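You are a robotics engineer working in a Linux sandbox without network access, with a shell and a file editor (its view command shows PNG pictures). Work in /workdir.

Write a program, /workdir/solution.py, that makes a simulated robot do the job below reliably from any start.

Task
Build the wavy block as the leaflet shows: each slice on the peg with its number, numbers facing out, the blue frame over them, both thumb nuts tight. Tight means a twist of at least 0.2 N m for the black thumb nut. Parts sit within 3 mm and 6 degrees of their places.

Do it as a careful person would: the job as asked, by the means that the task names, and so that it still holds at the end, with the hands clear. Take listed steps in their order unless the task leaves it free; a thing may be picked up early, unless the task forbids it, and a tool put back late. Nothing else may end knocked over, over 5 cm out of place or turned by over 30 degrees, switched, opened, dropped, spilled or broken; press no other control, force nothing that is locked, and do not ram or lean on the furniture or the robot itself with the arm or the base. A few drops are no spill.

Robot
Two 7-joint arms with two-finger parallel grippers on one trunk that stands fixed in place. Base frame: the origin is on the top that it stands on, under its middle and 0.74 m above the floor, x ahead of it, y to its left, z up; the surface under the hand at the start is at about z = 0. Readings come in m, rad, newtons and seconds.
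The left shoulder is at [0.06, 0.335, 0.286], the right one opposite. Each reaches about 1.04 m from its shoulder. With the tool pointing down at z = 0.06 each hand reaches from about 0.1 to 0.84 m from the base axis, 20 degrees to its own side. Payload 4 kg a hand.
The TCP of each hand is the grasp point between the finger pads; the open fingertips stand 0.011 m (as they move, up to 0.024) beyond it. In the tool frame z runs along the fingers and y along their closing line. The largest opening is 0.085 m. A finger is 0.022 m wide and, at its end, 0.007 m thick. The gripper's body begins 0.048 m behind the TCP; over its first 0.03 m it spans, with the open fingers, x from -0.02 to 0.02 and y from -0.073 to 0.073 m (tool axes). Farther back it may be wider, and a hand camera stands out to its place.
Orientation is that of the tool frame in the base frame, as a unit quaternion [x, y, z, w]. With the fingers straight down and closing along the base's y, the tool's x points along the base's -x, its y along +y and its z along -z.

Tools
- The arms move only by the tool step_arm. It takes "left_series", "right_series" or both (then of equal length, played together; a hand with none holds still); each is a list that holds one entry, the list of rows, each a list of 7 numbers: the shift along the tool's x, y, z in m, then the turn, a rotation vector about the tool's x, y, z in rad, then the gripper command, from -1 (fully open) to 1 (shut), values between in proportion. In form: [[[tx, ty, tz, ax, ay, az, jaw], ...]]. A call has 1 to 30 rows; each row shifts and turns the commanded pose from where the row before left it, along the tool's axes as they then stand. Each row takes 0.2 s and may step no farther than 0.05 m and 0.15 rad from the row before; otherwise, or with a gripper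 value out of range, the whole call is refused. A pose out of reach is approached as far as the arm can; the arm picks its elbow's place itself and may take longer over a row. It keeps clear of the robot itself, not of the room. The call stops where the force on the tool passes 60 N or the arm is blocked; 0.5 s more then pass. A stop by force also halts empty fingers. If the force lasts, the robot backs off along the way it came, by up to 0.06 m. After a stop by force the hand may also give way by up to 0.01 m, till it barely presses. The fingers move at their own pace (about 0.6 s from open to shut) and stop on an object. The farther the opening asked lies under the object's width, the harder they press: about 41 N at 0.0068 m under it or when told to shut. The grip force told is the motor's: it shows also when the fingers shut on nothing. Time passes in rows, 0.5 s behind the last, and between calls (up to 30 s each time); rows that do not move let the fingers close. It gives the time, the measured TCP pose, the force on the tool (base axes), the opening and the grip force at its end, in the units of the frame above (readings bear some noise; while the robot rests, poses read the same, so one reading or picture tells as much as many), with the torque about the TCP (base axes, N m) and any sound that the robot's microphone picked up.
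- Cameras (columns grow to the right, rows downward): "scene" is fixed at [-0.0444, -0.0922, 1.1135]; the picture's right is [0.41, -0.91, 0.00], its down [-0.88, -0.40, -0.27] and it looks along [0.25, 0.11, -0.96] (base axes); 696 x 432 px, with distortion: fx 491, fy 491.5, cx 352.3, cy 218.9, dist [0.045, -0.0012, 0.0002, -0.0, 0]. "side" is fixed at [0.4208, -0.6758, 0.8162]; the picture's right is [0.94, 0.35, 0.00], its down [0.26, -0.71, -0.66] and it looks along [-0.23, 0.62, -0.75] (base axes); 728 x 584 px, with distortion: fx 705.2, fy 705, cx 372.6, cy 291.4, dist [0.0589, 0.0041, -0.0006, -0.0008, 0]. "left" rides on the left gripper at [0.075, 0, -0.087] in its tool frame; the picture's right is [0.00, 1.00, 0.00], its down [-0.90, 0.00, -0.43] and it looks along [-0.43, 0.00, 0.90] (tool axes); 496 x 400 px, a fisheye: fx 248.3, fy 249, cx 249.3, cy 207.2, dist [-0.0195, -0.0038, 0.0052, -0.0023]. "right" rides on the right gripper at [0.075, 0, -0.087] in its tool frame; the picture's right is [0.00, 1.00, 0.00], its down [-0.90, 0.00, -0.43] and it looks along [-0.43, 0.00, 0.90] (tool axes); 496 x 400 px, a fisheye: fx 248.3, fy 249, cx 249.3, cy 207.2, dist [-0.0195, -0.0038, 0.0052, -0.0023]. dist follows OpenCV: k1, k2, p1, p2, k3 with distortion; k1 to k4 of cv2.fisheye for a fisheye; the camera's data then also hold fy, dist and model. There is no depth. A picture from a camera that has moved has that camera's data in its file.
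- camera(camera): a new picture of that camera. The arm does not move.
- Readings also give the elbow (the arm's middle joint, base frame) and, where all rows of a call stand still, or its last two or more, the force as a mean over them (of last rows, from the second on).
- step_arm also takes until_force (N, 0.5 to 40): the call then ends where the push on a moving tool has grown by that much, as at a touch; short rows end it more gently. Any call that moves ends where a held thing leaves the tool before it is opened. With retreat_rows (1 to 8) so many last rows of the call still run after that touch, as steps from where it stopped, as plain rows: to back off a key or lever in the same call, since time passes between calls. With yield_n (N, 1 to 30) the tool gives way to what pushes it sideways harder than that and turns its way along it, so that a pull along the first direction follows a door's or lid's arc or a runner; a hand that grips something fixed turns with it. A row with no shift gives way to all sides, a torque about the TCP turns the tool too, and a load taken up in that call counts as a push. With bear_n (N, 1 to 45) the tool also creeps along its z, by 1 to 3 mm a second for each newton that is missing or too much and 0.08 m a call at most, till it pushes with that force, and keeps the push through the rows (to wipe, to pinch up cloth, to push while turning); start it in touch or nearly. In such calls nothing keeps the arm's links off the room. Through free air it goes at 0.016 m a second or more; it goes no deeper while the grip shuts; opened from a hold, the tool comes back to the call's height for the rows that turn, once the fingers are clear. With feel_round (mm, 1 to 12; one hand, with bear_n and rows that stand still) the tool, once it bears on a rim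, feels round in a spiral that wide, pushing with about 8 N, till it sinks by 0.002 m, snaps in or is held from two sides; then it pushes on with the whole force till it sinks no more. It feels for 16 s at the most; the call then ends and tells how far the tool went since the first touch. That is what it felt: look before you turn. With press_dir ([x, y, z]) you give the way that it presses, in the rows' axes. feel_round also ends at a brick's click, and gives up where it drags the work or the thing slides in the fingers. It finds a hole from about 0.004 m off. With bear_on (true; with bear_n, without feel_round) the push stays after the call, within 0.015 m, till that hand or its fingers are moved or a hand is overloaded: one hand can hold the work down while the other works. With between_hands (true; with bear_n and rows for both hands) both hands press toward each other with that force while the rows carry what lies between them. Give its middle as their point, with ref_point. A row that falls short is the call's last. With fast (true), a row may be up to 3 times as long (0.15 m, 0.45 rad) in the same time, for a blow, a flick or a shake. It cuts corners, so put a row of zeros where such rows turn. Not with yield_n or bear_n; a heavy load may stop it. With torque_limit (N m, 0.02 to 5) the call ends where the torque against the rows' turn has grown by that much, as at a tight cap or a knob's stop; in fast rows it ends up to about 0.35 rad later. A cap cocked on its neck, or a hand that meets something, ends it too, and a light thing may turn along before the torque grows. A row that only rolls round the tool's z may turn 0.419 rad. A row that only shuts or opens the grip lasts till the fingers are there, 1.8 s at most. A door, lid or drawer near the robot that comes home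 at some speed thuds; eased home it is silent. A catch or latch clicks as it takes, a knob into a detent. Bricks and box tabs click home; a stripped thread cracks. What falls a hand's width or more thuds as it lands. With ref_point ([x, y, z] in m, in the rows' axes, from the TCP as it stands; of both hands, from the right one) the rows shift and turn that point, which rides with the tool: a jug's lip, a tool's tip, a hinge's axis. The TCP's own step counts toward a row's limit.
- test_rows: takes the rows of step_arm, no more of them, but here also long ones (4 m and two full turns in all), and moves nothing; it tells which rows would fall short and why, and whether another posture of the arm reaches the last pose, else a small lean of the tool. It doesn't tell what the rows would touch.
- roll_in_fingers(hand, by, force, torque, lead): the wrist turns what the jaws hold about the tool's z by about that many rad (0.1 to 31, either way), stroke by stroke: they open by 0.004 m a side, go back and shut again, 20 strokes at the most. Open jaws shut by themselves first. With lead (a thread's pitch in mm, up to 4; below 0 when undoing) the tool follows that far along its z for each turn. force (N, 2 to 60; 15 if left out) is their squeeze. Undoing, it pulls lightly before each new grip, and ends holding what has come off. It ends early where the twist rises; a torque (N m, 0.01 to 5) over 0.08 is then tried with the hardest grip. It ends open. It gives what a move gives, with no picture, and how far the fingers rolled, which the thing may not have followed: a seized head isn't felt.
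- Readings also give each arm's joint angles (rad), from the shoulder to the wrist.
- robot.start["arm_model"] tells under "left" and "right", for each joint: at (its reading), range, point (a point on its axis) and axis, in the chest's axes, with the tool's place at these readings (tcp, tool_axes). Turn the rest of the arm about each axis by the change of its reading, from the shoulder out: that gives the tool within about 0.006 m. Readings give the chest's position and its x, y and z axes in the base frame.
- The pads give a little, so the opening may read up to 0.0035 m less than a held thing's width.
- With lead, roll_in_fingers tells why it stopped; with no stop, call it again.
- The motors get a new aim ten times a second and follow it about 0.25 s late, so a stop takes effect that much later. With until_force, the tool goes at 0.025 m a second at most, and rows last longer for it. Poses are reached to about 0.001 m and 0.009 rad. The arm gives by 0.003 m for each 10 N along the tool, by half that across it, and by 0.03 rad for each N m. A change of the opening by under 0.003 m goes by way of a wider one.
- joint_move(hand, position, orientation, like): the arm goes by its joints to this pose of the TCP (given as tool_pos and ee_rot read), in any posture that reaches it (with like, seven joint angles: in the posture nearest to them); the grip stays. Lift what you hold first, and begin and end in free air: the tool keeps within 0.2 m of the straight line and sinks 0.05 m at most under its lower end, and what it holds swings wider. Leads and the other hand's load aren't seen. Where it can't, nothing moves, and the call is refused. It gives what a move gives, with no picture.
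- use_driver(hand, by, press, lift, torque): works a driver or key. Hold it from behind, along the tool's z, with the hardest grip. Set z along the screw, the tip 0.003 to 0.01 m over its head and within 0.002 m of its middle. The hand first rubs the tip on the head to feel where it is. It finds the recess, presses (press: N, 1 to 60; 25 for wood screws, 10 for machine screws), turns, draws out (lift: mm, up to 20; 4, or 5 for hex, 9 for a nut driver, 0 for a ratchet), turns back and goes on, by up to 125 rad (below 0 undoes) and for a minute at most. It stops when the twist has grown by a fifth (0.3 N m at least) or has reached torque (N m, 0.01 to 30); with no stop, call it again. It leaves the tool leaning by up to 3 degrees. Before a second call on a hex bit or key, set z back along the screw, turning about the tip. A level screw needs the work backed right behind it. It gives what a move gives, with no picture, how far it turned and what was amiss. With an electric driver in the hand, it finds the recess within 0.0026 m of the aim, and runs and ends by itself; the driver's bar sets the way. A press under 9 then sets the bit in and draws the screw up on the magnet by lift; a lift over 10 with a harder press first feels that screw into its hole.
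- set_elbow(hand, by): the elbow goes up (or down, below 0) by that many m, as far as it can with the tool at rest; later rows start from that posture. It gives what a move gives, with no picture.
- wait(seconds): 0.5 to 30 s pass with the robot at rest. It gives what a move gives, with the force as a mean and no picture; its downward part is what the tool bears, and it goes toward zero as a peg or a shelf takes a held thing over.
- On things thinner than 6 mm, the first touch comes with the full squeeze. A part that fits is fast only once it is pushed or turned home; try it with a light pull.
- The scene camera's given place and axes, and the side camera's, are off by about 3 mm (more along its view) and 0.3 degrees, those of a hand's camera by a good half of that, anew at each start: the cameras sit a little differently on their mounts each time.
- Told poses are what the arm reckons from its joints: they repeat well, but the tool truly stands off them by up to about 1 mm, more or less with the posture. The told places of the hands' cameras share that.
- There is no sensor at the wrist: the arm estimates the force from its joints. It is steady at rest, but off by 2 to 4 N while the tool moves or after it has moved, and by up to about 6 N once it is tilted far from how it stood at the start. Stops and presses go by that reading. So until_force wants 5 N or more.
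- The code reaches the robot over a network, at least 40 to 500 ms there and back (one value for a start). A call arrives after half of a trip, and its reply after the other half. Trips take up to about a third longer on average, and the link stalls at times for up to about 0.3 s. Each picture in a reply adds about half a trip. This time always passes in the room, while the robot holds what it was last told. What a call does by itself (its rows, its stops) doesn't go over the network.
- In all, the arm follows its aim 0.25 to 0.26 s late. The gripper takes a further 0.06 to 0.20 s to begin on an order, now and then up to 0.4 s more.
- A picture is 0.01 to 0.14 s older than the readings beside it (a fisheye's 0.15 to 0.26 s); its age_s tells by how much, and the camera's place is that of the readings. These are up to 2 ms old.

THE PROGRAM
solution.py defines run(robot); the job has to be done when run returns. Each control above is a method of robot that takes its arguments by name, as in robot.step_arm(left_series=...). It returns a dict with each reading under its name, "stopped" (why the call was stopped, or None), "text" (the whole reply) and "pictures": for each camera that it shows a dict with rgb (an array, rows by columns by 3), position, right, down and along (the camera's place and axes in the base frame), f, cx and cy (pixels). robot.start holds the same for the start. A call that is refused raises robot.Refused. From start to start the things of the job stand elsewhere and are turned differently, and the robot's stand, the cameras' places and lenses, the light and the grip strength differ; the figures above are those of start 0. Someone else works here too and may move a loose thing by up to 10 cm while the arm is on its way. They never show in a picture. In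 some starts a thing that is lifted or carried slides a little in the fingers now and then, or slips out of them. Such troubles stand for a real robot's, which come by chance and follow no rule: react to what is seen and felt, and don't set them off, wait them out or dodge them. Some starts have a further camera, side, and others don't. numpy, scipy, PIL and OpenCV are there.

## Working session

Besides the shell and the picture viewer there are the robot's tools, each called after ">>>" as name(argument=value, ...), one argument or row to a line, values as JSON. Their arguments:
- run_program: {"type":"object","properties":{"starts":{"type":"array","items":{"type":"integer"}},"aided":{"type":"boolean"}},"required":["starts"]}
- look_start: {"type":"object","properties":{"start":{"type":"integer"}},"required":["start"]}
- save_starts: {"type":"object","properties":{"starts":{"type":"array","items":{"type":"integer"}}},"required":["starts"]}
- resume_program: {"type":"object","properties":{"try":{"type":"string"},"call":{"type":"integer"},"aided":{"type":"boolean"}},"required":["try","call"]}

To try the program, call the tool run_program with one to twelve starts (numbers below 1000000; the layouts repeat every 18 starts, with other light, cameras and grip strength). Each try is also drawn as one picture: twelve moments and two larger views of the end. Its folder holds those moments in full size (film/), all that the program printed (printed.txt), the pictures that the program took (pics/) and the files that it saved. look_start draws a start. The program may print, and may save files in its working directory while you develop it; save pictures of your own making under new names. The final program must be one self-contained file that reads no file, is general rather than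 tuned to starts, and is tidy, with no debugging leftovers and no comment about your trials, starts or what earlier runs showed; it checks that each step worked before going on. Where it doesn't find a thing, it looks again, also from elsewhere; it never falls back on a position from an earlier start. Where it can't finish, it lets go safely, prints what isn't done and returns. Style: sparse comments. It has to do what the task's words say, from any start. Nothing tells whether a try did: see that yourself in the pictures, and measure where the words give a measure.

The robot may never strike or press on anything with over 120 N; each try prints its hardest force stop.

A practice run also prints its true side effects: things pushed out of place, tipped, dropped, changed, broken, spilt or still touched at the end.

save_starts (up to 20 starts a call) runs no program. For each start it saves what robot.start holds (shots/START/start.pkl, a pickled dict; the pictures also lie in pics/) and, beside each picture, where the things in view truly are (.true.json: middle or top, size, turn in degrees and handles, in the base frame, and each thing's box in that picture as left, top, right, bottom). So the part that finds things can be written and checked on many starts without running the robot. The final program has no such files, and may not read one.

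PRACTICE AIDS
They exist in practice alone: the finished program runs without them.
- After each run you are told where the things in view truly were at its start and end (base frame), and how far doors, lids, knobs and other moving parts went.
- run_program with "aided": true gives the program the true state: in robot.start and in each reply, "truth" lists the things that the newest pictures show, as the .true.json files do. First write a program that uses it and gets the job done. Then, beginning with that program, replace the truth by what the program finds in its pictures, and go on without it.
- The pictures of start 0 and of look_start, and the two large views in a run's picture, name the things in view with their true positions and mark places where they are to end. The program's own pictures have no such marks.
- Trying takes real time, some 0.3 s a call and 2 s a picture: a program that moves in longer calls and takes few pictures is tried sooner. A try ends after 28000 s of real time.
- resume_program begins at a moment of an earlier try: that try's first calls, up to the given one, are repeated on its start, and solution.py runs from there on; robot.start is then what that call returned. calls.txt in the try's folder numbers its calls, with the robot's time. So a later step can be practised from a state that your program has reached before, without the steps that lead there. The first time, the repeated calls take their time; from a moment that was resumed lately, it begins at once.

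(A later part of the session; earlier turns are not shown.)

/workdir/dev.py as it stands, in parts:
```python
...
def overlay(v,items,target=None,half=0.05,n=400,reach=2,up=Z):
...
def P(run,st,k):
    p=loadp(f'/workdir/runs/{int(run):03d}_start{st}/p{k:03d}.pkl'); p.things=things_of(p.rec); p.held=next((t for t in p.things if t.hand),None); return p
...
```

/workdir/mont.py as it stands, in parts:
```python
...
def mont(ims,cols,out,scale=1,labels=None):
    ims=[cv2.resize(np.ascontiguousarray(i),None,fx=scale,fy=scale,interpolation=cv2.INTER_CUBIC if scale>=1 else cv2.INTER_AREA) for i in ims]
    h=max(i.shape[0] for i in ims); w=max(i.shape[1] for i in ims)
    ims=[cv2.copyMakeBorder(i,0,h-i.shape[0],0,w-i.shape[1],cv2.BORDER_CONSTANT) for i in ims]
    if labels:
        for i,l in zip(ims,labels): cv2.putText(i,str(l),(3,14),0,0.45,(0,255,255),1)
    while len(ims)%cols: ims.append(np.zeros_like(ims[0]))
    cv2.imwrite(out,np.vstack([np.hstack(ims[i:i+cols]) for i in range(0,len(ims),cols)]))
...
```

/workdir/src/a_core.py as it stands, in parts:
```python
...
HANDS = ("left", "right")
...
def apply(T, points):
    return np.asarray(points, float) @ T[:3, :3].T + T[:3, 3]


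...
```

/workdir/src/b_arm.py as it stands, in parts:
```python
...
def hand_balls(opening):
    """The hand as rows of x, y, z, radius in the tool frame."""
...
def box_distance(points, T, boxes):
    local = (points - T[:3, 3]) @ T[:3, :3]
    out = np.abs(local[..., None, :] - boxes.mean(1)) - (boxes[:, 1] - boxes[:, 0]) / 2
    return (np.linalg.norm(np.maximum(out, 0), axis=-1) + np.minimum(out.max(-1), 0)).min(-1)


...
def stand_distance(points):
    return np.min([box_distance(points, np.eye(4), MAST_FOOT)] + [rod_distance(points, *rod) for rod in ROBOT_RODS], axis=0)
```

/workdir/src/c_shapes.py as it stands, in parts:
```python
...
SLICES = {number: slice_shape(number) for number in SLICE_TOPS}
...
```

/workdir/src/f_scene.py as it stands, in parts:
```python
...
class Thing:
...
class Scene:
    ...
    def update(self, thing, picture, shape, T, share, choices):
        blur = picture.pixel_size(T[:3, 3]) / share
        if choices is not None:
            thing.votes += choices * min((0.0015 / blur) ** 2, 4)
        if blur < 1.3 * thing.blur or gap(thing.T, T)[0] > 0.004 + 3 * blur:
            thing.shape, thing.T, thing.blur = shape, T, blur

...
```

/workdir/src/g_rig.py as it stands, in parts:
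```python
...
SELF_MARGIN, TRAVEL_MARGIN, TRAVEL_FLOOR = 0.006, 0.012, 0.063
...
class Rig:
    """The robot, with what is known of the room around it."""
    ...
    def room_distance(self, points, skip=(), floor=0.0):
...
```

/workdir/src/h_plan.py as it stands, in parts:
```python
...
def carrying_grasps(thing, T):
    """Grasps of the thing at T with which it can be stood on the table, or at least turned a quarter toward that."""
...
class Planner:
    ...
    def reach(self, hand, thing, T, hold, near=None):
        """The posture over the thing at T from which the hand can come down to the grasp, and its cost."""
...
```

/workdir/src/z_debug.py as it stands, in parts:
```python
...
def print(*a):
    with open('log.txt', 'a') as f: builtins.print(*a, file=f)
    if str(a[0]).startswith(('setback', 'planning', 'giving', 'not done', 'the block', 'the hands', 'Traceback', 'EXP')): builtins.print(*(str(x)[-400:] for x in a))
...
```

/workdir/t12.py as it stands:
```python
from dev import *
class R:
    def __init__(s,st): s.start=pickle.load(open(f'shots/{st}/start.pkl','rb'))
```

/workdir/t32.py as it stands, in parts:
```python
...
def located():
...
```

>>> run_program(
  starts=[0,1,3,4,5,8],
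  aided=true,
)

```text
start 0: the program ran to its end; ended at 1296 s after 602 calls; force stops 0; side effects: wb nut on the floor; picture: runs/013_start0/film.png
truly, at the start (base frame, m): block slice middle [0.488, -0.202, 0.026], turned 75.0 degrees; block slice middle [0.113, 0.08, 0.022], turned -122.0 degrees; block slice middle [0.194, -0.174, 0.029], turned 64.0 degrees; block slice middle [0.347, 0.303, 0.034], turned -67.0 degrees; block slice middle [0.435, -0.287, 0.035], turned 168.0 degrees; block slice middle [0.281, -0.225, 0.034], turned -123.0 degrees; block slice middle [0.334, 0.42, 0.029], turned -28.0 degrees; block slice middle [0.202, 0.449, 0.027], turned 51.0 degrees; blue clamp frame middle [0.423, 0.06, 0.007], turned -88.0 degrees; black thumb nut middle [0.199, 0.213, 0.008], turned -46.0 degrees; black thumb nut middle [0.176, -0.241, 0.008], turned -80.0 degrees; leaflet middle [0.583, 0.048, 0.133], turned -90.0 degrees; filament spool middle [0.605, -0.41, 0.033], turned 90.0 degrees
truly, at the end (base frame, m): block slice middle [0.29, 0.125, 0.038], turned -89.0 degrees; block slice middle [0.29, 0.107, 0.034], turned -89.0 degrees; block slice middle [0.29, 0.088, 0.041], turned -90.0 degrees; block slice middle [0.29, 0.069, 0.046], turned -89.0 degrees; block slice middle [0.29, 0.051, 0.047], turned -90.0 degrees; block slice middle [0.29, 0.032, 0.046], turned -90.0 degrees; block slice middle [0.29, 0.013, 0.041], turned -90.0 degrees; block slice middle [0.29, -0.005, 0.039], turned -89.0 degrees; blue clamp frame middle [0.29, 0.06, 0.027], turned -90.0 degrees; black thumb nut middle [0.288, 0.011, 0.073], turned -103.0 degrees; black thumb nut middle [-0.178, 0.399, -0.727], turned 86.0 degrees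; filament spool middle [0.605, 0.53, 0.033], turned 90.0 degrees; leaflet middle [0.583, 0.048, 0.133], turned -90.0 degrees; filament spool middle [0.605, -0.41, 0.033], turned 90.0 degrees
EXP drop 2 [0.1939 0.0588 0.1211] call 55
setback: the slice slipped out of the fingers
EXP drop 6 [ 0.3088 -0.0747  0.1518] call 175
setback: the slice slipped out of the fingers
EXP drop 7 [0.3443 0.0768 0.1392] call 257
setback: the slice slipped out of the fingers
EXP drop frame [0.2482 0.0474 0.1299] call 364
setback: the frame slipped out of the fingers
EXP drop nut [ 0.2984 -0.0262  0.1509] call 407
setback: the nut slipped out of the fingers
EXP drop nut [ 0.2925 -0.0214  0.1488] call 515
setback: the nut slipped out of the fingers
setback: neither hand can take the nut
setback: neither hand can take the nut
setback: neither hand can take the nut
setback: neither hand can take the nut
setback: neither hand can take the nut
setback: neither hand can take the nut
giving up: too many setbacks
not done: a thumb nut, a thumb nut

start 1: the program ran to its end; ended at 158 s after 64 calls; force stops 0; side effects: none; picture: runs/013_start1/film.png
truly, at the start (base frame, m): block slice middle [0.317, -0.319, 0.026], turned 64.0 degrees; block slice middle [0.304, 0.089, 0.022], turned 79.0 degrees; block slice middle [0.425, -0.516, 0.029], turned -24.0 degrees; block slice middle [0.404, 0.103, 0.034], turned -88.0 degrees; block slice middle [0.383, -0.428, 0.035], turned -91.0 degrees; block slice middle [0.159, -0.445, 0.034], turned -88.0 degrees; block slice middle [0.412, 0.227, 0.029], turned -82.0 degrees; block slice middle [0.076, 0.123, 0.027], turned 89.0 degrees; blue clamp frame middle [0.155, -0.125, 0.007], turned 84.0 degrees; black thumb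 nut middle [0.536, 0.097, 0.008], turned -160.0 degrees; black thumb nut middle [0.266, -0.549, 0.008], turned -50.0 degrees; leaflet middle [0.604, -0.198, 0.133], turned -85.0 degrees; filament spool middle [0.605, -0.61, 0.033], turned 90.0 degrees
truly, at the end (base frame, m): block slice middle [0.29, -0.075, 0.038], turned -90.0 degrees; block slice middle [0.472, 0.022, 0.009], turned -129.0 degrees; block slice middle [0.425, -0.516, 0.029], turned -24.0 degrees; block slice middle [0.404, 0.103, 0.034], turned -88.0 degrees; block slice middle [0.383, -0.428, 0.035], turned -91.0 degrees; block slice middle [0.159, -0.445, 0.034], turned -88.0 degrees; block slice middle [0.412, 0.227, 0.029], turned -82.0 degrees; block slice middle [0.076, 0.123, 0.027], turned 89.0 degrees; blue clamp frame middle [0.155, -0.125, 0.007], turned 84.0 degrees; black thumb nut middle [0.536, 0.097, 0.008], turned -160.0 degrees; black thumb nut middle [0.266, -0.549, 0.008], turned -50.0 degrees; leaflet middle [0.604, -0.198, 0.133], turned -85.0 degrees; filament spool middle [0.605, 0.33, 0.033], turned 90.0 degrees; filament spool middle [0.605, -0.61, 0.033], turned 90.0 degrees
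EXP drop 2 [ 0.3096 -0.0464  0.1361] call 53
setback: the slice slipped out of the fingers
setback: neither hand can take the slice
setback: neither hand can take the slice
setback: neither hand can take the slice
setback: neither hand can take the slice
setback: neither hand can take the slice
setback: neither hand can take the slice
setback: neither hand can take the slice
giving up: too many setbacks
not done: slice 2, slice 3, slice 4, slice 5, slice 6, slice 7, slice 8, the frame, a thumb nut, a thumb nut

start 3: the program ran to its end; ended at 3006 s after 1066 calls; force stops 0; side effects: wb nut on the floor; wb nut on the floor; picture: runs/013_start3/film.png
truly, at the start (base frame, m): block slice middle [0.408, -0.348, 0.026], turned -130.0 degrees; block slice middle [0.186, 0.343, 0.022], turned -140.0 degrees; block slice middle [0.167, -0.024, 0.029], turned -153.0 degrees; block slice middle [0.366, 0.319, 0.034], turned -81.0 degrees; block slice middle [0.577, -0.192, 0.035], turned -24.0 degrees; block slice middle [0.294, -0.239, 0.034], turned -91.0 degrees; block slice middle [0.277, 0.27, 0.029], turned 155.0 degrees; block slice middle [0.435, 0.152, 0.027], turned -97.0 degrees; blue clamp frame middle [0.399, -0.038, 0.007], turned -82.0 degrees; black thumb nut middle [0.391, 0.261, 0.008], turned -150.0 degrees; black thumb nut middle [0.255, -0.194, 0.008], turned -171.0 degrees; filament spool middle [0.605, -0.41, 0.033], turned 90.0 degrees; leaflet middle [0.607, 0.078, 0.133], turned -95.0 degrees
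truly, at the end (base frame, m): block slice middle [0.29, 0.125, 0.038], turned -90.0 degrees; block slice middle [0.29, 0.107, 0.034], turned -90.0 degrees; block slice middle [0.29, 0.088, 0.041], turned -90.0 degrees; block slice middle [0.29, 0.07, 0.046], turned -90.0 degrees; block slice middle [0.29, 0.051, 0.047], turned -90.0 degrees; block slice middle [0.29, 0.032, 0.046], turned -90.0 degrees; block slice middle [0.29, 0.014, 0.041], turned -90.0 degrees; block slice middle [0.29, -0.005, 0.039], turned -90.0 degrees; blue clamp frame middle [0.291, 0.061, 0.027], turned -90.0 degrees; black thumb nut middle [0.418, 0.831, -0.727], turned -59.0 degrees; black thumb nut middle [-0.171, -0.281, -0.727], turned 177.0 degrees; filament spool middle [0.605, -0.41, 0.033], turned 90.0 degrees; leaflet middle [0.607, 0.078, 0.133], turned -95.0 degrees; filament spool middle [0.605, 0.53, 0.033], turned 90.0 degrees
EXP drop 1 [0.327  0.086  0.1387] call 31
setback: the slice slipped out of the fingers
EXP drop 6 [0.2938 0.0177 0.1537] call 220
setback: the slice slipped out of the fingers
EXP drop 8 [0.3622 0.0719 0.1369] call 309
setback: the slice slipped out of the fingers
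EXP drop frame [0.3083 0.0293 0.1218] call 374
setback: the frame slipped out of the fingers
EXP drop nut [ 0.2924 -0.0467  0.146 ] call 417
setback: the nut slipped out of the fingers
EXP drop nut [0.3489 0.0231 0.1389] call 522
setback: the nut slipped out of the fingers
planning anew: the nut has moved
planning anew: the nut has moved
planning anew: the nut has moved
giving up: the job takes too long
not done: a thumb nut, a thumb nut

start 4: the program ran to its end; ended at 555 s after 268 calls; force stops 0; side effects: none; picture: runs/013_start4/film.png
truly, at the start (base frame, m): block slice middle [0.399, -0.209, 0.026], turned 142.0 degrees; block slice middle [0.141, 0.237, 0.022], turned -117.0 degrees; block slice middle [0.187, 0.071, 0.029], turned -69.0 degrees; block slice middle [0.464, 0.385, 0.034], turned -110.0 degrees; block slice middle [0.509, -0.212, 0.035], turned 168.0 degrees; block slice middle [0.253, -0.252, 0.034], turned -117.0 degrees; block slice middle [0.174, 0.356, 0.029], turned -60.0 degrees; block slice middle [0.34, 0.355, 0.027], turned 94.0 degrees; blue clamp frame middle [0.421, 0.152, 0.007], turned -82.0 degrees; black thumb nut middle [0.198, 0.299, 0.008], turned -71.0 degrees; black thumb nut middle [0.214, -0.178, 0.008], turned 76.0 degrees; leaflet middle [0.613, 0.073, 0.133], turned -86.0 degrees; filament spool middle [0.605, -0.41, 0.033], turned 90.0 degrees
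truly, at the end (base frame, m): block slice middle [0.29, 0.125, 0.038], turned -90.0 degrees; block slice middle [0.29, 0.107, 0.034], turned -90.0 degrees; block slice middle [0.29, 0.088, 0.041], turned -90.0 degrees; block slice middle [0.29, 0.069, 0.046], turned -90.0 degrees; block slice middle [0.29, 0.051, 0.047], turned -90.0 degrees; block slice middle [0.29, 0.032, 0.046], turned -90.0 degrees; block slice middle [0.212, 0.385, 0.009], turned -166.0 degrees; block slice middle [0.34, 0.355, 0.027], turned 94.0 degrees; blue clamp frame middle [0.421, 0.152, 0.007], turned -82.0 degrees; black thumb nut middle [0.198, 0.299, 0.008], turned -71.0 degrees; black thumb nut middle [0.214, -0.178, 0.008], turned 76.0 degrees; filament spool middle [0.605, -0.41, 0.033], turned 90.0 degrees; leaflet middle [0.613, 0.073, 0.133], turned -86.0 degrees
EXP drop 2 [0.2449 0.0268 0.1495] call 55
setback: the slice slipped out of the fingers
EXP drop 6 [ 0.301  -0.0782  0.1552] call 189
setback: the slice slipped out of the fingers
EXP drop 7 [0.2349 0.4726 0.1677] call 255
setback: the slice slipped out of the fingers
setback: neither hand can take the slice
setback: neither hand can take the slice
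setback: neither hand can take the slice
setback: neither hand can take the slice
setback: neither hand can take the slice
setback: neither hand can take the slice
setback: neither hand can take the slice
giving up: too many setbacks
not done: slice 7, slice 8, the frame, a thumb nut, a thumb nut

start 5: the program ran to its end; ended at 257 s after 103 calls; force stops 0; side effects: none; picture: runs/013_start5/film.png
truly, at the start (base frame, m): block slice middle [0.195, -0.002, 0.026], turned 95.0 degrees; block slice middle [0.195, 0.109, 0.022], turned -119.0 degrees; block slice middle [0.428, -0.32, 0.029], turned -25.0 degrees; block slice middle [0.277, 0.373, 0.034], turned -70.0 degrees; block slice middle [0.264, -0.336, 0.035], turned -140.0 degrees; block slice middle [0.376, -0.203, 0.034], turned -130.0 degrees; block slice middle [0.2, 0.324, 0.029], turned -98.0 degrees; block slice middle [0.166, 0.189, 0.027], turned -20.0 degrees; blue clamp frame middle [0.417, 0.086, 0.007], turned -91.0 degrees; black thumb nut middle [0.348, 0.352, 0.008], turned 146.0 degrees; black thumb nut middle [0.238, -0.268, 0.008], turned -34.0 degrees; leaflet middle [0.588, 0.018, 0.133], turned -89.0 degrees; filament spool middle [0.605, -0.41, 0.033], turned 90.0 degrees
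truly, at the end (base frame, m): block slice middle [0.29, 0.125, 0.038], turned -90.0 degrees; block slice middle [0.105, 0.05, 0.009], turned 148.0 degrees; block slice middle [0.428, -0.32, 0.029], turned -25.0 degrees; block slice middle [0.277, 0.373, 0.034], turned -70.0 degrees; block slice middle [0.264, -0.336, 0.035], turned -140.0 degrees; block slice middle [0.376, -0.203, 0.034], turned -130.0 degrees; block slice middle [0.2, 0.324, 0.029], turned -98.0 degrees; block slice middle [0.166, 0.189, 0.027], turned -20.0 degrees; blue clamp frame middle [0.417, 0.086, 0.007], turned -91.0 degrees; black thumb nut middle [0.348, 0.352, 0.008], turned 146.0 degrees; black thumb nut middle [0.238, -0.268, 0.008], turned -34.0 degrees
EXP drop 1 [0.2931 0.127  0.1359] call 31
setback: the slice slipped out of the fingers
setback: the slice slipped out of the fingers
setback: neither hand can take the slice
setback: neither hand can take the slice
setback: neither hand can take the slice
setback: neither hand can take the slice
setback: neither hand can take the slice
setback: neither hand can take the slice
setback: neither hand can take the slice
giving up: too many setbacks
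not done: slice 2, slice 3, slice 4, slice 5, slice 6, slice 7, slice 8, the frame, a thumb nut, a thumb nut

start 8: the program ran to its end; ended at 1645 s after 634 calls; force stops 0; side effects: none; picture: runs/013_start8/film.png
truly, at the start (base frame, m): block slice middle [0.324, -0.216, 0.026], turned -45.0 degrees; block slice middle [-0.039, 0.239, 0.022], turned 27.0 degrees; block slice middle [0.071, -0.109, 0.029], turned -141.0 degrees; block slice middle [0.19, 0.399, 0.034], turned -87.0 degrees; block slice middle [0.056, -0.194, 0.035], turned 68.0 degrees; block slice middle [0.17, -0.183, 0.034], turned -72.0 degrees; block slice middle [0.264, 0.528, 0.029], turned -26.0 degrees; block slice middle [0.193, 0.309, 0.027], turned 77.0 degrees; blue clamp frame middle [0.323, 0.053, 0.007], turned -90.0 degrees; black thumb nut middle [0.105, 0.034, 0.008], turned -78.0 degrees; black thumb nut middle [0.281, -0.349, 0.008], turned 37.0 degrees; leaflet middle [0.49, -0.024, 0.133], turned -90.0 degrees; filament spool middle [0.505, -0.41, 0.033], turned 90.0 degrees
truly, at the end (base frame, m): block slice middle [0.19, 0.125, 0.037], turned -90.0 degrees; block slice middle [0.19, 0.106, 0.034], turned -90.0 degrees; block slice middle [0.19, 0.088, 0.04], turned -90.0 degrees; block slice middle [0.19, 0.069, 0.046], turned -90.0 degrees; block slice middle [0.19, 0.051, 0.047], turned -90.0 degrees; block slice middle [0.19, 0.032, 0.046], turned -90.0 degrees; block slice middle [0.19, 0.013, 0.041], turned -90.0 degrees; block slice middle [0.19, -0.005, 0.039], turned -90.0 degrees; blue clamp frame middle [0.189, 0.061, 0.027], turned 90.0 degrees; black thumb nut middle [0.19, -0.054, 0.042], turned 160.0 degrees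; black thumb nut middle [0.19, 0.174, 0.041], turned 92.0 degrees; filament spool middle [0.505, -0.41, 0.033], turned 90.0 degrees; leaflet middle [0.49, -0.024, 0.133], turned -90.0 degrees
EXP drop 1 [0.2063 0.113  0.1388] call 31
setback: the slice slipped out of the fingers
setback: the slice slipped out of the fingers
EXP drop 4 [0.3097 0.3878 0.139 ] call 233
setback: the slice slipped out of the fingers
EXP drop 7 [0.3726 0.2727 0.134 ] call 346
setback: the slice slipped out of the fingers
EXP drop frame [0.1699 0.0405 0.1258] call 416
setback: the frame slipped out of the fingers
EXP drop nut [0.3252 0.0208 0.1542] call 477
setback: the nut slipped out of the fingers
EXP drop nut [0.1805 0.1835 0.142 ] call 499
setback: the nut slipped out of the fingers
planning anew: the nut is not as it seemed
setback: no free way for the left hand
setback: no free way for the left hand
planning anew: the nut is not as it seemed
the block is built
```

```bash
cd /workdir; for s in 0 1 3 4 5 8; do echo "=== $s"; grep -nE "^EXP|^setback|^planning|LOCATED|^giving" runs/013_start$s/log.txt | cut -c1-170 | uniq -f1 | head -50; done
```

```text
=== 0
86:EXP drop 2 [0.1939 0.0588 0.1211] call 55
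88:setback: the slice slipped out of the fingers
100:LOCATED [0.1677 0.0654 0.0204] ('slice(0.168,0.066,-163)', array([0.1682, 0.0658, 0.0228]), 'tilt', np.float64(0.0))
286:EXP drop 6 [ 0.3088 -0.0747  0.1518] call 175
288:setback: the slice slipped out of the fingers
299:LOCATED [ 0.2585 -0.1553  0.0074] ('slice(0.286,-0.135,-79 LYING)', array([ 0.2587, -0.1553,  0.0096]), 'tilt', np.float64(90.0))
406:EXP drop 7 [0.3443 0.0768 0.1392] call 257
408:setback: the slice slipped out of the fingers
426:LOCATED [0.3535 0.1147 0.0374] ('slice(0.354,0.110,-72)', array([0.3562, 0.1113, 0.0469]), 'tilt', np.float64(5.0))
572:EXP drop frame [0.2482 0.0474 0.1299] call 364
574:setback: the frame slipped out of the fingers
585:LOCATED [0.1711 0.0581 0.0072] ('frame(0.171,0.058,96)', array([0.1714, 0.0579, 0.008 ]), 'tilt', np.float64(0.0))
644:EXP drop nut [ 0.2984 -0.0262  0.1509] call 407
646:setback: the nut slipped out of the fingers
853:LOCATED [0.0109 0.311  0.0112] None
995:LOCATED [ 0.1157 -0.4264  0.0076] None
1010:LOCATED [ 0.5077 -0.4084  0.0173] None
1017:LOCATED [ 0.5327 -0.3399  0.0137] None
1023:LOCATED [0.0169 0.416  0.0015] None
1030:LOCATED [ 0.5088 -0.3776  0.0171] None
1039:LOCATED [-0.033  -0.2989  0.0105] None
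1040:LOCATED [0.0077 0.3682 0.0221] None
1049:LOCATED [ 0.0108  0.3844 -0.0062] None
1056:LOCATED [ 0.4696 -0.5277  0.0162] None
1063:LOCATED [0.1612 0.44   0.0158] None
1075:LOCATED [-0.0387 -0.0332  0.0066] None
1078:LOCATED [0.0084 0.3793 0.0536] None
1082:LOCATED [0.7199 0.3943 0.0142] ('nut(0.749,0.412,-179 LYING)', array([0.7428, 0.4117, 0.0155]), 'tilt', np.float64(120.0))
1104:EXP drop nut [ 0.2925 -0.0214  0.1488] call 515
1106:setback: the nut slipped out of the fingers
1435:LOCATED [-0.0376 -0.0338  0.0053] None
1454:LOCATED [ 0.6158 -0.3035  0.0109] None
1466:LOCATED [ 0.5147 -0.4251  0.0019] None
1473:LOCATED [ 0.3079 -0.3301 -0.0034] None
1479:LOCATED [0.0083 0.3734 0.0099] None
1486:LOCATED [ 0.5274 -0.3385  0.0178] None
1497:LOCATED [0.5052 0.5672 0.0161] None
1504:LOCATED [ 0.2988 -0.2798  0.033 ] None
1511:LOCATED [0.5058 0.4891 0.0155] None
1520:LOCATED [-0.0305  0.2709  0.0056] None
1524:LOCATED [0.7253 0.3657 0.017 ] ('nut(0.753,0.349,-180 LYING)', array([0.7461, 0.3489, 0.0108]), 'tilt', np.float64(120.0))
1526:setback: neither hand can take the nut
1532:giving up: too many setbacks
=== 1
84:EXP drop 2 [ 0.3096 -0.0464  0.1361] call 53
86:setback: the slice slipped out of the fingers
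97:LOCATED [0.4753 0.0231 0.0053] ('slice(0.489,0.037,-162 LYING)', array([0.473 , 0.0208, 0.0099]), 'tilt', np.float64(90.0))
99:setback: neither hand can take the slice
106:giving up: too many setbacks
=== 3
43:EXP drop 1 [0.327  0.086  0.1387] call 31
45:setback: the slice slipped out of the fingers
59:LOCATED [0.3379 0.0709 0.0271] ('slice(0.342,0.071,-96)', array([0.3416, 0.071 , 0.039 ]), 'tilt', np.float64(2.0))
350:EXP drop 6 [0.2938 0.0177 0.1537] call 220
352:setback: the slice slipped out of the fingers
363:LOCATED [ 0.3134 -0.0171  0.0299] ('slice(0.319,0.017,167 LYING)', array([ 0.3145, -0.0166,  0.0272]), 'tilt', np.float64(91.0))
492:EXP drop 8 [0.3622 0.0719 0.1369] call 309
494:setback: the slice slipped out of the fingers
506:LOCATED [0.4019 0.1256 0.0093] ('slice(0.392,0.100,167 LYING)', array([0.401 , 0.1248, 0.0091]), 'tilt', np.float64(90.0))
589:EXP drop frame [0.3083 0.0293 0.1218] call 374
591:setback: the frame slipped out of the fingers
602:LOCATED [0.4145 0.0142 0.0072] ('frame(0.414,0.015,-109)', array([0.4143, 0.0147, 0.0073]), 'tilt', np.float64(0.0))
661:EXP drop nut [ 0.2924 -0.0467  0.146 ] call 417
663:setback: the nut slipped out of the fingers
978:LOCATED [ 0.5402 -0.3265  0.0138] None
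985:LOCATED [ 0.604  -0.3115  0.0161] None
999:LOCATED [ 0.5059 -0.4107  0.0192] None
1008:LOCATED [ 0.547  -0.4831 -0.0065] None
1015:LOCATED [ 0.5217 -0.4599  0.0306] None
1027:LOCATED [-0.0445  0.5791  0.0136] None
1046:LOCATED [0.6864 0.4362 0.0131] None
1052:LOCATED [0.6532 0.4106 0.0391] None
1072:LOCATED [0.5054 0.5229 0.0146] None
1079:LOCATED [ 0.6682 -0.1379  0.0121] ('nut(0.668,-0.131,174 LYING)', array([ 0.6753, -0.1317,  0.0134]), 'tilt', np.float64(73.0))
1099:EXP drop nut [0.3489 0.0231 0.1389] call 522
1101:setback: the nut slipped out of the fingers
1472:LOCATED [ 0.5084 -0.4159  0.0134] None
1480:LOCATED [ 0.0477 -0.1371  0.0141] None
1490:LOCATED [ 0.4671 -0.5267  0.0171] None
1497:LOCATED [ 0.5356 -0.3306  0.0157] None
1507:LOCATED [-0.0413  0.1215  0.0145] None
1520:LOCATED [0.0939 0.4549 0.0054] None
1530:LOCATED [ 0.0931 -0.1195  0.0023] None
1553:LOCATED [0.5489 0.4474 0.0108] None
1565:LOCATED [0.5062 0.519  0.0129] None
1577:LOCATED [ 0.0073 -0.1118  0.0133] None
1608:LOCATED [0.0763 0.1252 0.008 ] None
1621:LOCATED [ 0.5036 -0.3697  0.0108] None
1630:LOCATED [ 0.5234 -0.4638  0.0261] None
1641:LOCATED [ 0.2004 -0.1411  0.0032] None
1657:LOCATED [0.5519 0.3045 0.017 ] None
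1671:LOCATED [ 0.583  -0.5139  0.0233] None
1683:planning anew: the nut has moved
1717:LOCATED [ 0.0542 -0.1366  0.0287] None
1725:LOCATED [ 0.0066 -0.1131 -0.0007] None
1746:LOCATED [ 0.5405 -0.327   0.0146] None
1753:LOCATED [ 0.5023 -0.4029  0.0248] None
1760:LOCATED [ 0.4704 -0.5286  0.0167] None
1777:LOCATED [0.6786 0.4317 0.0201] None
1796:LOCATED [0.5041 0.5231 0.0167] None
=== 4
84:EXP drop 2 [0.2449 0.0268 0.1495] call 55
86:setback: the slice slipped out of the fingers
97:LOCATED [ 0.1429 -0.041   0.0074] ('slice(0.122,-0.046,125 LYING)', array([ 0.1438, -0.0395,  0.01  ]), 'tilt', np.float64(90.0))
304:EXP drop 6 [ 0.301  -0.0782  0.1552] call 189
306:setback: the slice slipped out of the fingers
319:LOCATED [ 0.2742 -0.0874  0.0594] ('slice(0.281,-0.086,-103)', array([ 0.2807, -0.0861,  0.0474]), 'tilt', np.float64(0.0))
403:EXP drop 7 [0.2349 0.4726 0.1677] call 255
405:setback: the slice slipped out of the fingers
420:LOCATED [ 0.212   0.3789 -0.0042] ('slice(0.241,0.391,-161 LYING)', array([0.2124, 0.3856, 0.0105]), 'tilt', np.float64(90.0))
422:setback: neither hand can take the slice
429:giving up: too many setbacks
=== 5
43:EXP drop 1 [0.2931 0.127  0.1359] call 31
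45:setback: the slice slipped out of the fingers
58:LOCATED [0.2614 0.099  0.0378] ('slice(0.264,0.101,-23)', array([0.2642, 0.1013, 0.0369]), 'tilt', np.float64(0.0))
137:setback: the slice slipped out of the fingers
149:LOCATED [0.1051 0.053  0.0112] ('slice(0.124,0.039,49 LYING)', array([0.1049, 0.0507, 0.0087]), 'tilt', np.float64(90.0))
151:setback: neither hand can take the slice
158:giving up: too many setbacks
=== 8
45:EXP drop 1 [0.2063 0.113  0.1388] call 31
47:setback: the slice slipped out of the fingers
59:LOCATED [0.309  0.0831 0.0172] ('slice(0.325,0.064,178 LYING)', array([0.3087, 0.0833, 0.0195]), 'tilt', np.float64(80.0))
108:setback: the slice slipped out of the fingers
120:LOCATED [0.1525 0.0833 0.0205] ('slice(0.158,0.108,46 LYING)', array([0.1524, 0.0835, 0.0208]), 'tilt', np.float64(90.0))
344:EXP drop 4 [0.3097 0.3878 0.139 ] call 233
346:setback: the slice slipped out of the fingers
360:LOCATED [0.2942 0.3957 0.0291] ('slice(0.296,0.394,-91)', array([0.2957, 0.3936, 0.0337]), 'tilt', np.float64(0.0))
525:EXP drop 7 [0.3726 0.2727 0.134 ] call 346
527:setback: the slice slipped out of the fingers
538:LOCATED [0.3835 0.3109 0.0282] ('slice(0.384,0.309,-55)', array([0.3843, 0.3093, 0.0283]), 'tilt', np.float64(0.0))
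639:EXP drop frame [0.1699 0.0405 0.1258] call 416
641:setback: the frame slipped out of the fingers
652:LOCATED [0.2783 0.0566 0.0139] ('frame(0.277,0.057,88 LYING)', array([0.2781, 0.0573, 0.0144]), 'tilt', np.float64(10.0))
735:EXP drop nut [0.3252 0.0208 0.1542] call 477
737:setback: the nut slipped out of the fingers
962:LOCATED [0.2792 0.1003 0.0108] ('nut(0.279,0.102,-0)', array([0.2793, 0.1018, 0.0081]), 'tilt', np.float64(0.0))
983:EXP drop nut [0.1805 0.1835 0.142 ] call 499
985:setback: the nut slipped out of the fingers
1267:LOCATED [0.5672 0.1797 0.0097] ('nut(0.570,0.177,90 LYING)', array([0.57  , 0.184 , 0.0176]), 'tilt', np.float64(114.0))
1277:planning anew: the nut is not as it seemed
1350:setback: no free way for the left hand
1362:planning anew: the nut is not as it seemed
1377:LOCATED [0.3648 0.1416 0.0007] ('nut(0.372,0.153,-132 LYING)', array([0.3673, 0.1474, 0.0131]), 'tilt', np.float64(90.0))
```

```bash
cd /workdir; cat > t33.py <<'E'
from dev import *
ims=[];lab=[]
for st in (1,4,5):
    fs=sorted(glob.glob(f'runs/013_start{st}/p*.pkl')); k=int(fs[-1][-7:-4])
    for j in (k,k-1):
        p=P(13,st,j); t=[t for t in P(13,st,k).things if t.astray][0]
        ims.append(overlay(p,[(t.shape,t.T)],t.middle,0.16,420)); lab.append(f'{st} {p.name}')
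mont(ims,2,'v/a.png',1,lab)
E
python3 t33.py
```

```text
(no output)
```

View /workdir/v/a.png

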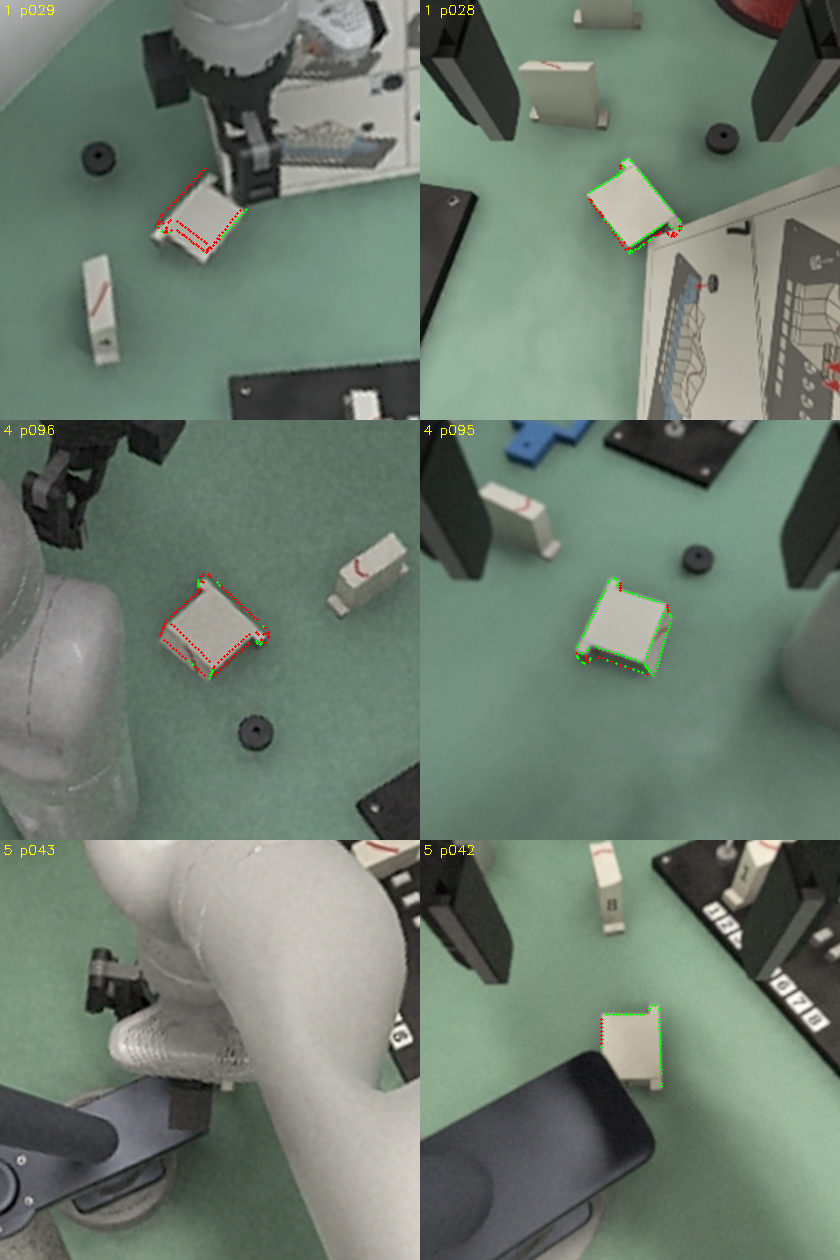

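```bash
cd /workdir; cat > cases.py <<'E'
from t32 import *
def from_rec(run,st,k=None):
    if k is None: k=int(sorted(glob.glob(f'runs/{run:03d}_start{st}/p*.pkl'))[-1][-7:-4])
    p=P(run,st,k); sc=Scene(); sc.things=p.things; sc.table=p.rec['table']; sc.bare=p.rec['bare']
    rig=Rig(R(st%18),sc); rig.state.update(p.rec['state']); rig.mount=p.rec['mount']
    return sc,rig,Planner(rig)
def hard():
    for st in (1,4,5):
        sc,rig,pl=from_rec(13,st); yield f'13_{st}',sc,rig,pl,[t for t in sc.things if t.astray][0]
    L=located()
    for d in D:
        if (d[0],d[2]) in ((2,61),(3,50),(7,52)):
            sc,rig,pl=from_rec(12,d[0],d[2]); t=Thing('slice',SLICES[d[5]],L[d]); t.number=d[5]; sc.things.append(t); yield f'12_{d[0]}',sc,rig,pl,t
if __name__=='__main__':
  for name,sc,rig,pl,t in hard():
    print(name,t.middle,t.number)
    hs=carrying_grasps(t,t.T)
    for h in hs:
        tool=t.T@h.pose; b=hand_balls(h.opening); pts=apply(tool,b[:,:3])
        st=(stand_distance(pts)-SELF_MARGIN-b[:,3]); rm=rig.room_distance(pts,[t])-b[:,3]
        who=min((o for o in sc.things if o is not t),key=lambda o:(box_distance(pts,o.T,o.shape.hull)-b[:,3]).min())
        print(f'   w={h.width} lean={np.degrees(h.name[2]):.0f} cam={h.name[3]:.1f} tilt={np.degrees(np.arccos(-tool[2,2])):.0f} stand {st.min()*1000:.0f}@{st.argmin()} room {rm.min()*1000:.0f}@{rm.argmin()} {who.kind}',[round(pl.reach(hand,t,t.T,h)[1],1) for hand in HANDS])
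E
python3 cases.py | sed 's/np.float64//g'
```

```text
13_1 [0.473  0.0208 0.0099] None
   w=0.052 lean=30 cam=0.0 tilt=60 stand 158@22 room -5@27 leaflet [(inf), (inf)]
   w=0.052 lean=30 cam=3.1 tilt=60 stand 158@38 room -24@5 slice [(inf), (inf)]
   w=0.052 lean=30 cam=0.0 tilt=60 stand 153@22 room -4@23 leaflet [(inf), inf]
   w=0.052 lean=30 cam=3.1 tilt=60 stand 153@38 room -23@5 slice [(inf), inf]
   w=0.052 lean=45 cam=0.0 tilt=45 stand 208@22 room -6@23 leaflet [(inf), (inf)]
   w=0.052 lean=45 cam=3.1 tilt=45 stand 208@38 room -6@11 leaflet [(inf), (inf)]
   w=0.052 lean=45 cam=0.0 tilt=45 stand 205@22 room -5@27 leaflet [(inf), (inf)]
   w=0.052 lean=45 cam=3.1 tilt=45 stand 205@38 room -5@7 leaflet [(inf), (inf)]
   w=0.052 lean=60 cam=0.0 tilt=30 stand 275@22 room -6@28 leaflet [(inf), (inf)]
   w=0.052 lean=60 cam=3.1 tilt=30 stand 254@37 room -6@8 leaflet [(inf), (inf)]
   w=0.052 lean=60 cam=0.0 tilt=30 stand 272@22 room -5@25 leaflet [(inf), (inf)]
   w=0.052 lean=60 cam=3.1 tilt=30 stand 253@37 room -5@9 leaflet [(inf), (inf)]
   w=0.052 lean=75 cam=0.0 tilt=15 stand 313@20 room -6@31 leaflet [(inf), (inf)]
   w=0.052 lean=75 cam=3.1 tilt=15 stand 283@37 room -6@13 leaflet [(inf), (inf)]
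   w=0.052 lean=75 cam=0.0 tilt=15 stand 313@20 room -6@28 leaflet [(inf), (inf)]
   w=0.052 lean=75 cam=3.1 tilt=15 stand 283@37 room -6@8 leaflet [(inf), (inf)]
   w=0.052 lean=90 cam=0.0 tilt=0 stand 334@18 room -9@32 leaflet [(inf), (inf)]
   w=0.052 lean=90 cam=3.1 tilt=0 stand 307@5 room -9@14 leaflet [(inf), (inf)]
   w=0.052 lean=90 cam=0.0 tilt=0 stand 334@18 room -8@31 leaflet [(inf), (inf)]
   w=0.052 lean=90 cam=3.1 tilt=0 stand 307@5 room -8@13 leaflet [(inf), (inf)]
13_4 [0.2124 0.3856 0.0105] None
   w=0.052 lean=30 cam=0.0 tilt=60 stand -72@2 room 7@23 nut [inf, (inf)]
   w=0.052 lean=30 cam=3.1 tilt=60 stand -72@2 room -23@5 nut [inf, (inf)]
   w=0.052 lean=30 cam=0.0 tilt=60 stand -73@2 room 7@23 nut [inf, (inf)]
   w=0.052 lean=30 cam=3.1 tilt=60 stand -73@2 room -23@5 nut [inf, (inf)]
   w=0.052 lean=45 cam=0.0 tilt=45 stand -71@3 room 8@23 nut [inf, (inf)]
   w=0.052 lean=45 cam=3.1 tilt=45 stand -71@3 room 8@11 nut [inf, (inf)]
   w=0.052 lean=45 cam=0.0 tilt=45 stand -70@3 room 8@23 nut [inf, (inf)]
   w=0.052 lean=45 cam=3.1 tilt=45 stand -70@3 room 8@11 nut [inf, (inf)]
   w=0.052 lean=60 cam=0.0 tilt=30 stand -90@38 room 9@23 nut [inf, (inf)]
   w=0.052 lean=60 cam=3.1 tilt=30 stand -90@22 room 9@11 nut [inf, (inf)]
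   w=0.052 lean=60 cam=0.0 tilt=30 stand -87@38 room 11@23 nut [inf, (inf)]
   w=0.052 lean=60 cam=3.1 tilt=30 stand -87@22 room 11@11 nut [inf, (inf)]
   w=0.052 lean=75 cam=0.0 tilt=15 stand -20@38 room 9@23 nut [inf, (inf)]
   w=0.052 lean=75 cam=3.1 tilt=15 stand -25@5 room 9@11 nut [inf, (inf)]
   w=0.052 lean=75 cam=0.0 tilt=15 stand -19@38 room 14@23 nut [inf, (inf)]
   w=0.052 lean=75 cam=3.1 tilt=15 stand -26@5 room 14@11 nut [inf, (inf)]
   w=0.052 lean=90 cam=0.0 tilt=0 stand 60@1 room 9@23 nut [inf, inf]
   w=0.052 lean=90 cam=3.1 tilt=0 stand -0@5 room 9@11 nut [inf, inf]
   w=0.052 lean=90 cam=0.0 tilt=0 stand 60@1 room 16@23 nut [inf, inf]
   w=0.052 lean=90 cam=3.1 tilt=0 stand -0@5 room 16@11 nut [inf, inf]
13_5 [0.1049 0.0507 0.0087] None
   w=0.052 lean=30 cam=0.0 tilt=60 stand -22@34 room 5@7 slice [inf, (inf)]
   w=0.052 lean=30 cam=3.1 tilt=60 stand -22@18 room -24@5 slice [inf, (inf)]
   w=0.052 lean=30 cam=0.0 tilt=60 stand -21@34 room 6@7 slice [inf, (inf)]
   w=0.052 lean=30 cam=3.1 tilt=60 stand -21@18 room -24@5 slice [inf, (inf)]
   w=0.052 lean=45 cam=0.0 tilt=45 stand -18@34 room 7@7 slice [inf, (inf)]
   w=0.052 lean=45 cam=3.1 tilt=45 stand -18@18 room 7@27 slice [inf, (inf)]
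   w=0.052 lean=45 cam=0.0 tilt=45 stand -17@34 room 7@7 slice [inf, (inf)]
   w=0.052 lean=45 cam=3.1 tilt=45 stand -17@18 room 7@27 slice [inf, (inf)]
   w=0.052 lean=60 cam=0.0 tilt=30 stand -27@34 room 7@7 slice [inf, (inf)]
   w=0.052 lean=60 cam=3.1 tilt=30 stand -27@18 room 7@27 slice [inf, (inf)]
   w=0.052 lean=60 cam=0.0 tilt=30 stand -26@34 room 9@7 slice [inf, (inf)]
   w=0.052 lean=60 cam=3.1 tilt=30 stand -26@18 room 9@27 slice [inf, (inf)]
   w=0.052 lean=75 cam=0.0 tilt=15 stand -38@34 room 8@7 slice [inf, (inf)]
   w=0.052 lean=75 cam=3.1 tilt=15 stand -38@18 room 8@27 slice [inf, (inf)]
   w=0.052 lean=75 cam=0.0 tilt=15 stand -37@34 room 12@7 slice [inf, (inf)]
   w=0.052 lean=75 cam=3.1 tilt=15 stand -37@18 room 12@27 slice [inf, (inf)]
   w=0.052 lean=90 cam=0.0 tilt=0 stand -26@34 room 7@11 slice [(inf), (inf)]
   w=0.052 lean=90 cam=3.1 tilt=0 stand -26@18 room 7@23 slice [(inf), (inf)]
   w=0.052 lean=90 cam=0.0 tilt=0 stand -26@34 room 15@11 slice [(inf), (inf)]
   w=0.052 lean=90 cam=3.1 tilt=0 stand -26@18 room 15@23 slice [(inf), (inf)]
12_2 [ 0.0927 -0.0285  0.0093] 4
   w=0.052 lean=30 cam=0.0 tilt=60 stand -68@1 room 6@23 slice [(inf), (inf)]
   w=0.052 lean=30 cam=3.1 tilt=60 stand -68@1 room -24@5 slice [(inf), (inf)]
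   w=0.052 lean=30 cam=0.0 tilt=60 stand -68@1 room 5@38 slice [(inf), (inf)]
   w=0.052 lean=30 cam=3.1 tilt=60 stand -68@1 room -24@5 slice [(inf), (inf)]
   w=0.052 lean=45 cam=0.0 tilt=45 stand -63@1 room 7@23 slice [(inf), (inf)]
   w=0.052 lean=45 cam=3.1 tilt=45 stand -63@1 room 7@11 slice [(inf), (inf)]
   w=0.052 lean=45 cam=0.0 tilt=45 stand -66@1 room 8@23 slice [(inf), (inf)]
   w=0.052 lean=45 cam=3.1 tilt=45 stand -66@1 room 8@11 slice [(inf), (inf)]
   w=0.052 lean=60 cam=0.0 tilt=30 stand -67@3 room 8@23 slice [(inf), (inf)]
   w=0.052 lean=60 cam=3.1 tilt=30 stand -67@3 room 8@11 slice [(inf), (inf)]
   w=0.052 lean=60 cam=0.0 tilt=30 stand -62@2 room 10@23 slice [(inf), (inf)]
   w=0.052 lean=60 cam=3.1 tilt=30 stand -62@2 room 10@11 slice [(inf), (inf)]
   w=0.052 lean=75 cam=0.0 tilt=15 stand -36@0 room 8@23 slice [(inf), (inf)]
   w=0.052 lean=75 cam=3.1 tilt=15 stand -49@6 room 8@11 slice [(inf), (inf)]
   w=0.052 lean=75 cam=0.0 tilt=15 stand -36@19 room 13@23 slice [(inf), (inf)]
   w=0.052 lean=75 cam=3.1 tilt=15 stand -49@6 room 13@11 slice [(inf), (inf)]
   w=0.052 lean=90 cam=0.0 tilt=0 stand -22@1 room 8@23 slice [(inf), (inf)]
   w=0.052 lean=90 cam=3.1 tilt=0 stand -40@5 room 8@11 slice [(inf), (inf)]
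   w=0.052 lean=90 cam=0.0 tilt=0 stand -19@0 room 15@23 slice [(inf), (inf)]
   w=0.052 lean=90 cam=3.1 tilt=0 stand -39@5 room 15@11 slice [(inf), (inf)]
12_3 [0.0794 0.0106 0.009 ] 3
   w=0.052 lean=-90 cam=0.0 tilt=0 stand -24@0 room 7@23 plate [(inf), (inf)]
   w=0.052 lean=-90 cam=3.1 tilt=0 stand -36@5 room 7@11 plate [(inf), (inf)]
   w=0.052 lean=-90 cam=0.0 tilt=0 stand -24@0 room 15@23 plate [(inf), (inf)]
   w=0.052 lean=-90 cam=3.1 tilt=0 stand -36@5 room 15@11 plate [(inf), (inf)]
   w=0.052 lean=-75 cam=0.0 tilt=15 stand -8@1 room 8@27 plate [(inf), (inf)]
   w=0.052 lean=-75 cam=3.1 tilt=15 stand -11@5 room 8@7 plate [(inf), (inf)]
   w=0.052 lean=-75 cam=0.0 tilt=15 stand -6@19 room 12@27 plate [(inf), (inf)]
   w=0.052 lean=-75 cam=3.1 tilt=15 stand -10@5 room 12@7 plate [(inf), (inf)]
   w=0.052 lean=-60 cam=0.0 tilt=30 stand 5@19 room 8@27 plate [(inf), (inf)]
   w=0.052 lean=-60 cam=3.1 tilt=30 stand 5@35 room 8@7 plate [(inf), (inf)]
   w=0.052 lean=-60 cam=0.0 tilt=30 stand 15@19 room 10@27 plate [(inf), (inf)]
   w=0.052 lean=-60 cam=3.1 tilt=30 stand 14@5 room 10@7 plate [(inf), (inf)]
   w=0.052 lean=-45 cam=0.0 tilt=45 stand 15@7 room 7@27 plate [(inf), (inf)]
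   w=0.052 lean=-45 cam=3.1 tilt=45 stand 15@27 room 7@7 plate [(inf), (inf)]
   w=0.052 lean=-45 cam=0.0 tilt=45 stand 24@14 room 3@5 plate [(inf), (inf)]
   w=0.052 lean=-45 cam=3.1 tilt=45 stand 21@5 room 7@7 plate [(inf), (inf)]
   w=0.052 lean=-30 cam=0.0 tilt=60 stand 17@7 room -24@5 plate [(inf), (inf)]
   w=0.052 lean=-30 cam=3.1 tilt=60 stand 17@27 room 5@7 slice [(inf), (inf)]
   w=0.052 lean=-30 cam=0.0 tilt=60 stand 27@7 room -23@5 plate [(inf), (inf)]
   w=0.052 lean=-30 cam=3.1 tilt=60 stand 27@27 room 6@7 slice [(inf), (inf)]
12_7 [0.4157 0.1808 0.0164] 3
   w=0.052 lean=30 cam=0.0 tilt=62 stand 290@18 room -9@25 frame [(inf), (inf)]
   w=0.052 lean=30 cam=3.1 tilt=62 stand 290@34 room -26@5 frame [(inf), (inf)]
   w=0.052 lean=30 cam=0.0 tilt=62 stand 290@18 room -8@23 frame [(inf), (inf)]
   w=0.052 lean=30 cam=3.1 tilt=62 stand 290@34 room -30@5 frame [(inf), (inf)]
   w=0.052 lean=45 cam=0.0 tilt=48 stand 290@11 room -8@25 frame [(inf), (inf)]
   w=0.052 lean=45 cam=3.1 tilt=48 stand 290@23 room -8@9 frame [(inf), (inf)]
   w=0.052 lean=45 cam=0.0 tilt=48 stand 297@11 room -8@23 frame [(inf), (inf)]
   w=0.052 lean=45 cam=3.1 tilt=48 stand 297@23 room -8@11 frame [(inf), (inf)]
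   w=0.052 lean=60 cam=0.0 tilt=34 stand 289@11 room -9@27 frame [(inf), (inf)]
   w=0.052 lean=60 cam=3.1 tilt=34 stand 289@23 room -9@7 frame [(inf), (inf)]
   w=0.052 lean=60 cam=0.0 tilt=34 stand 295@11 room -7@23 frame [(inf), (inf)]
   w=0.052 lean=60 cam=3.1 tilt=34 stand 295@23 room -7@11 frame [(inf), (inf)]
   w=0.052 lean=75 cam=0.0 tilt=22 stand 290@17 room -8@23 frame [(inf), (inf)]
   w=0.052 lean=75 cam=3.1 tilt=22 stand 290@33 room -8@11 frame [(inf), (inf)]
   w=0.052 lean=75 cam=0.0 tilt=22 stand 292@17 room -5@23 frame [(inf), (inf)]
   w=0.052 lean=75 cam=3.1 tilt=22 stand 292@33 room -5@11 frame [(inf), (inf)]
   w=0.052 lean=90 cam=0.0 tilt=16 stand 283@17 room -9@27 frame [(inf), (inf)]
   w=0.052 lean=90 cam=3.1 tilt=16 stand 283@33 room -9@7 frame [(inf), (inf)]
   w=0.052 lean=90 cam=0.0 tilt=16 stand 285@17 room -2@23 frame [(inf), (inf)]
   w=0.052 lean=90 cam=3.1 tilt=16 stand 285@33 room -2@11 frame [(inf), (inf)]
```

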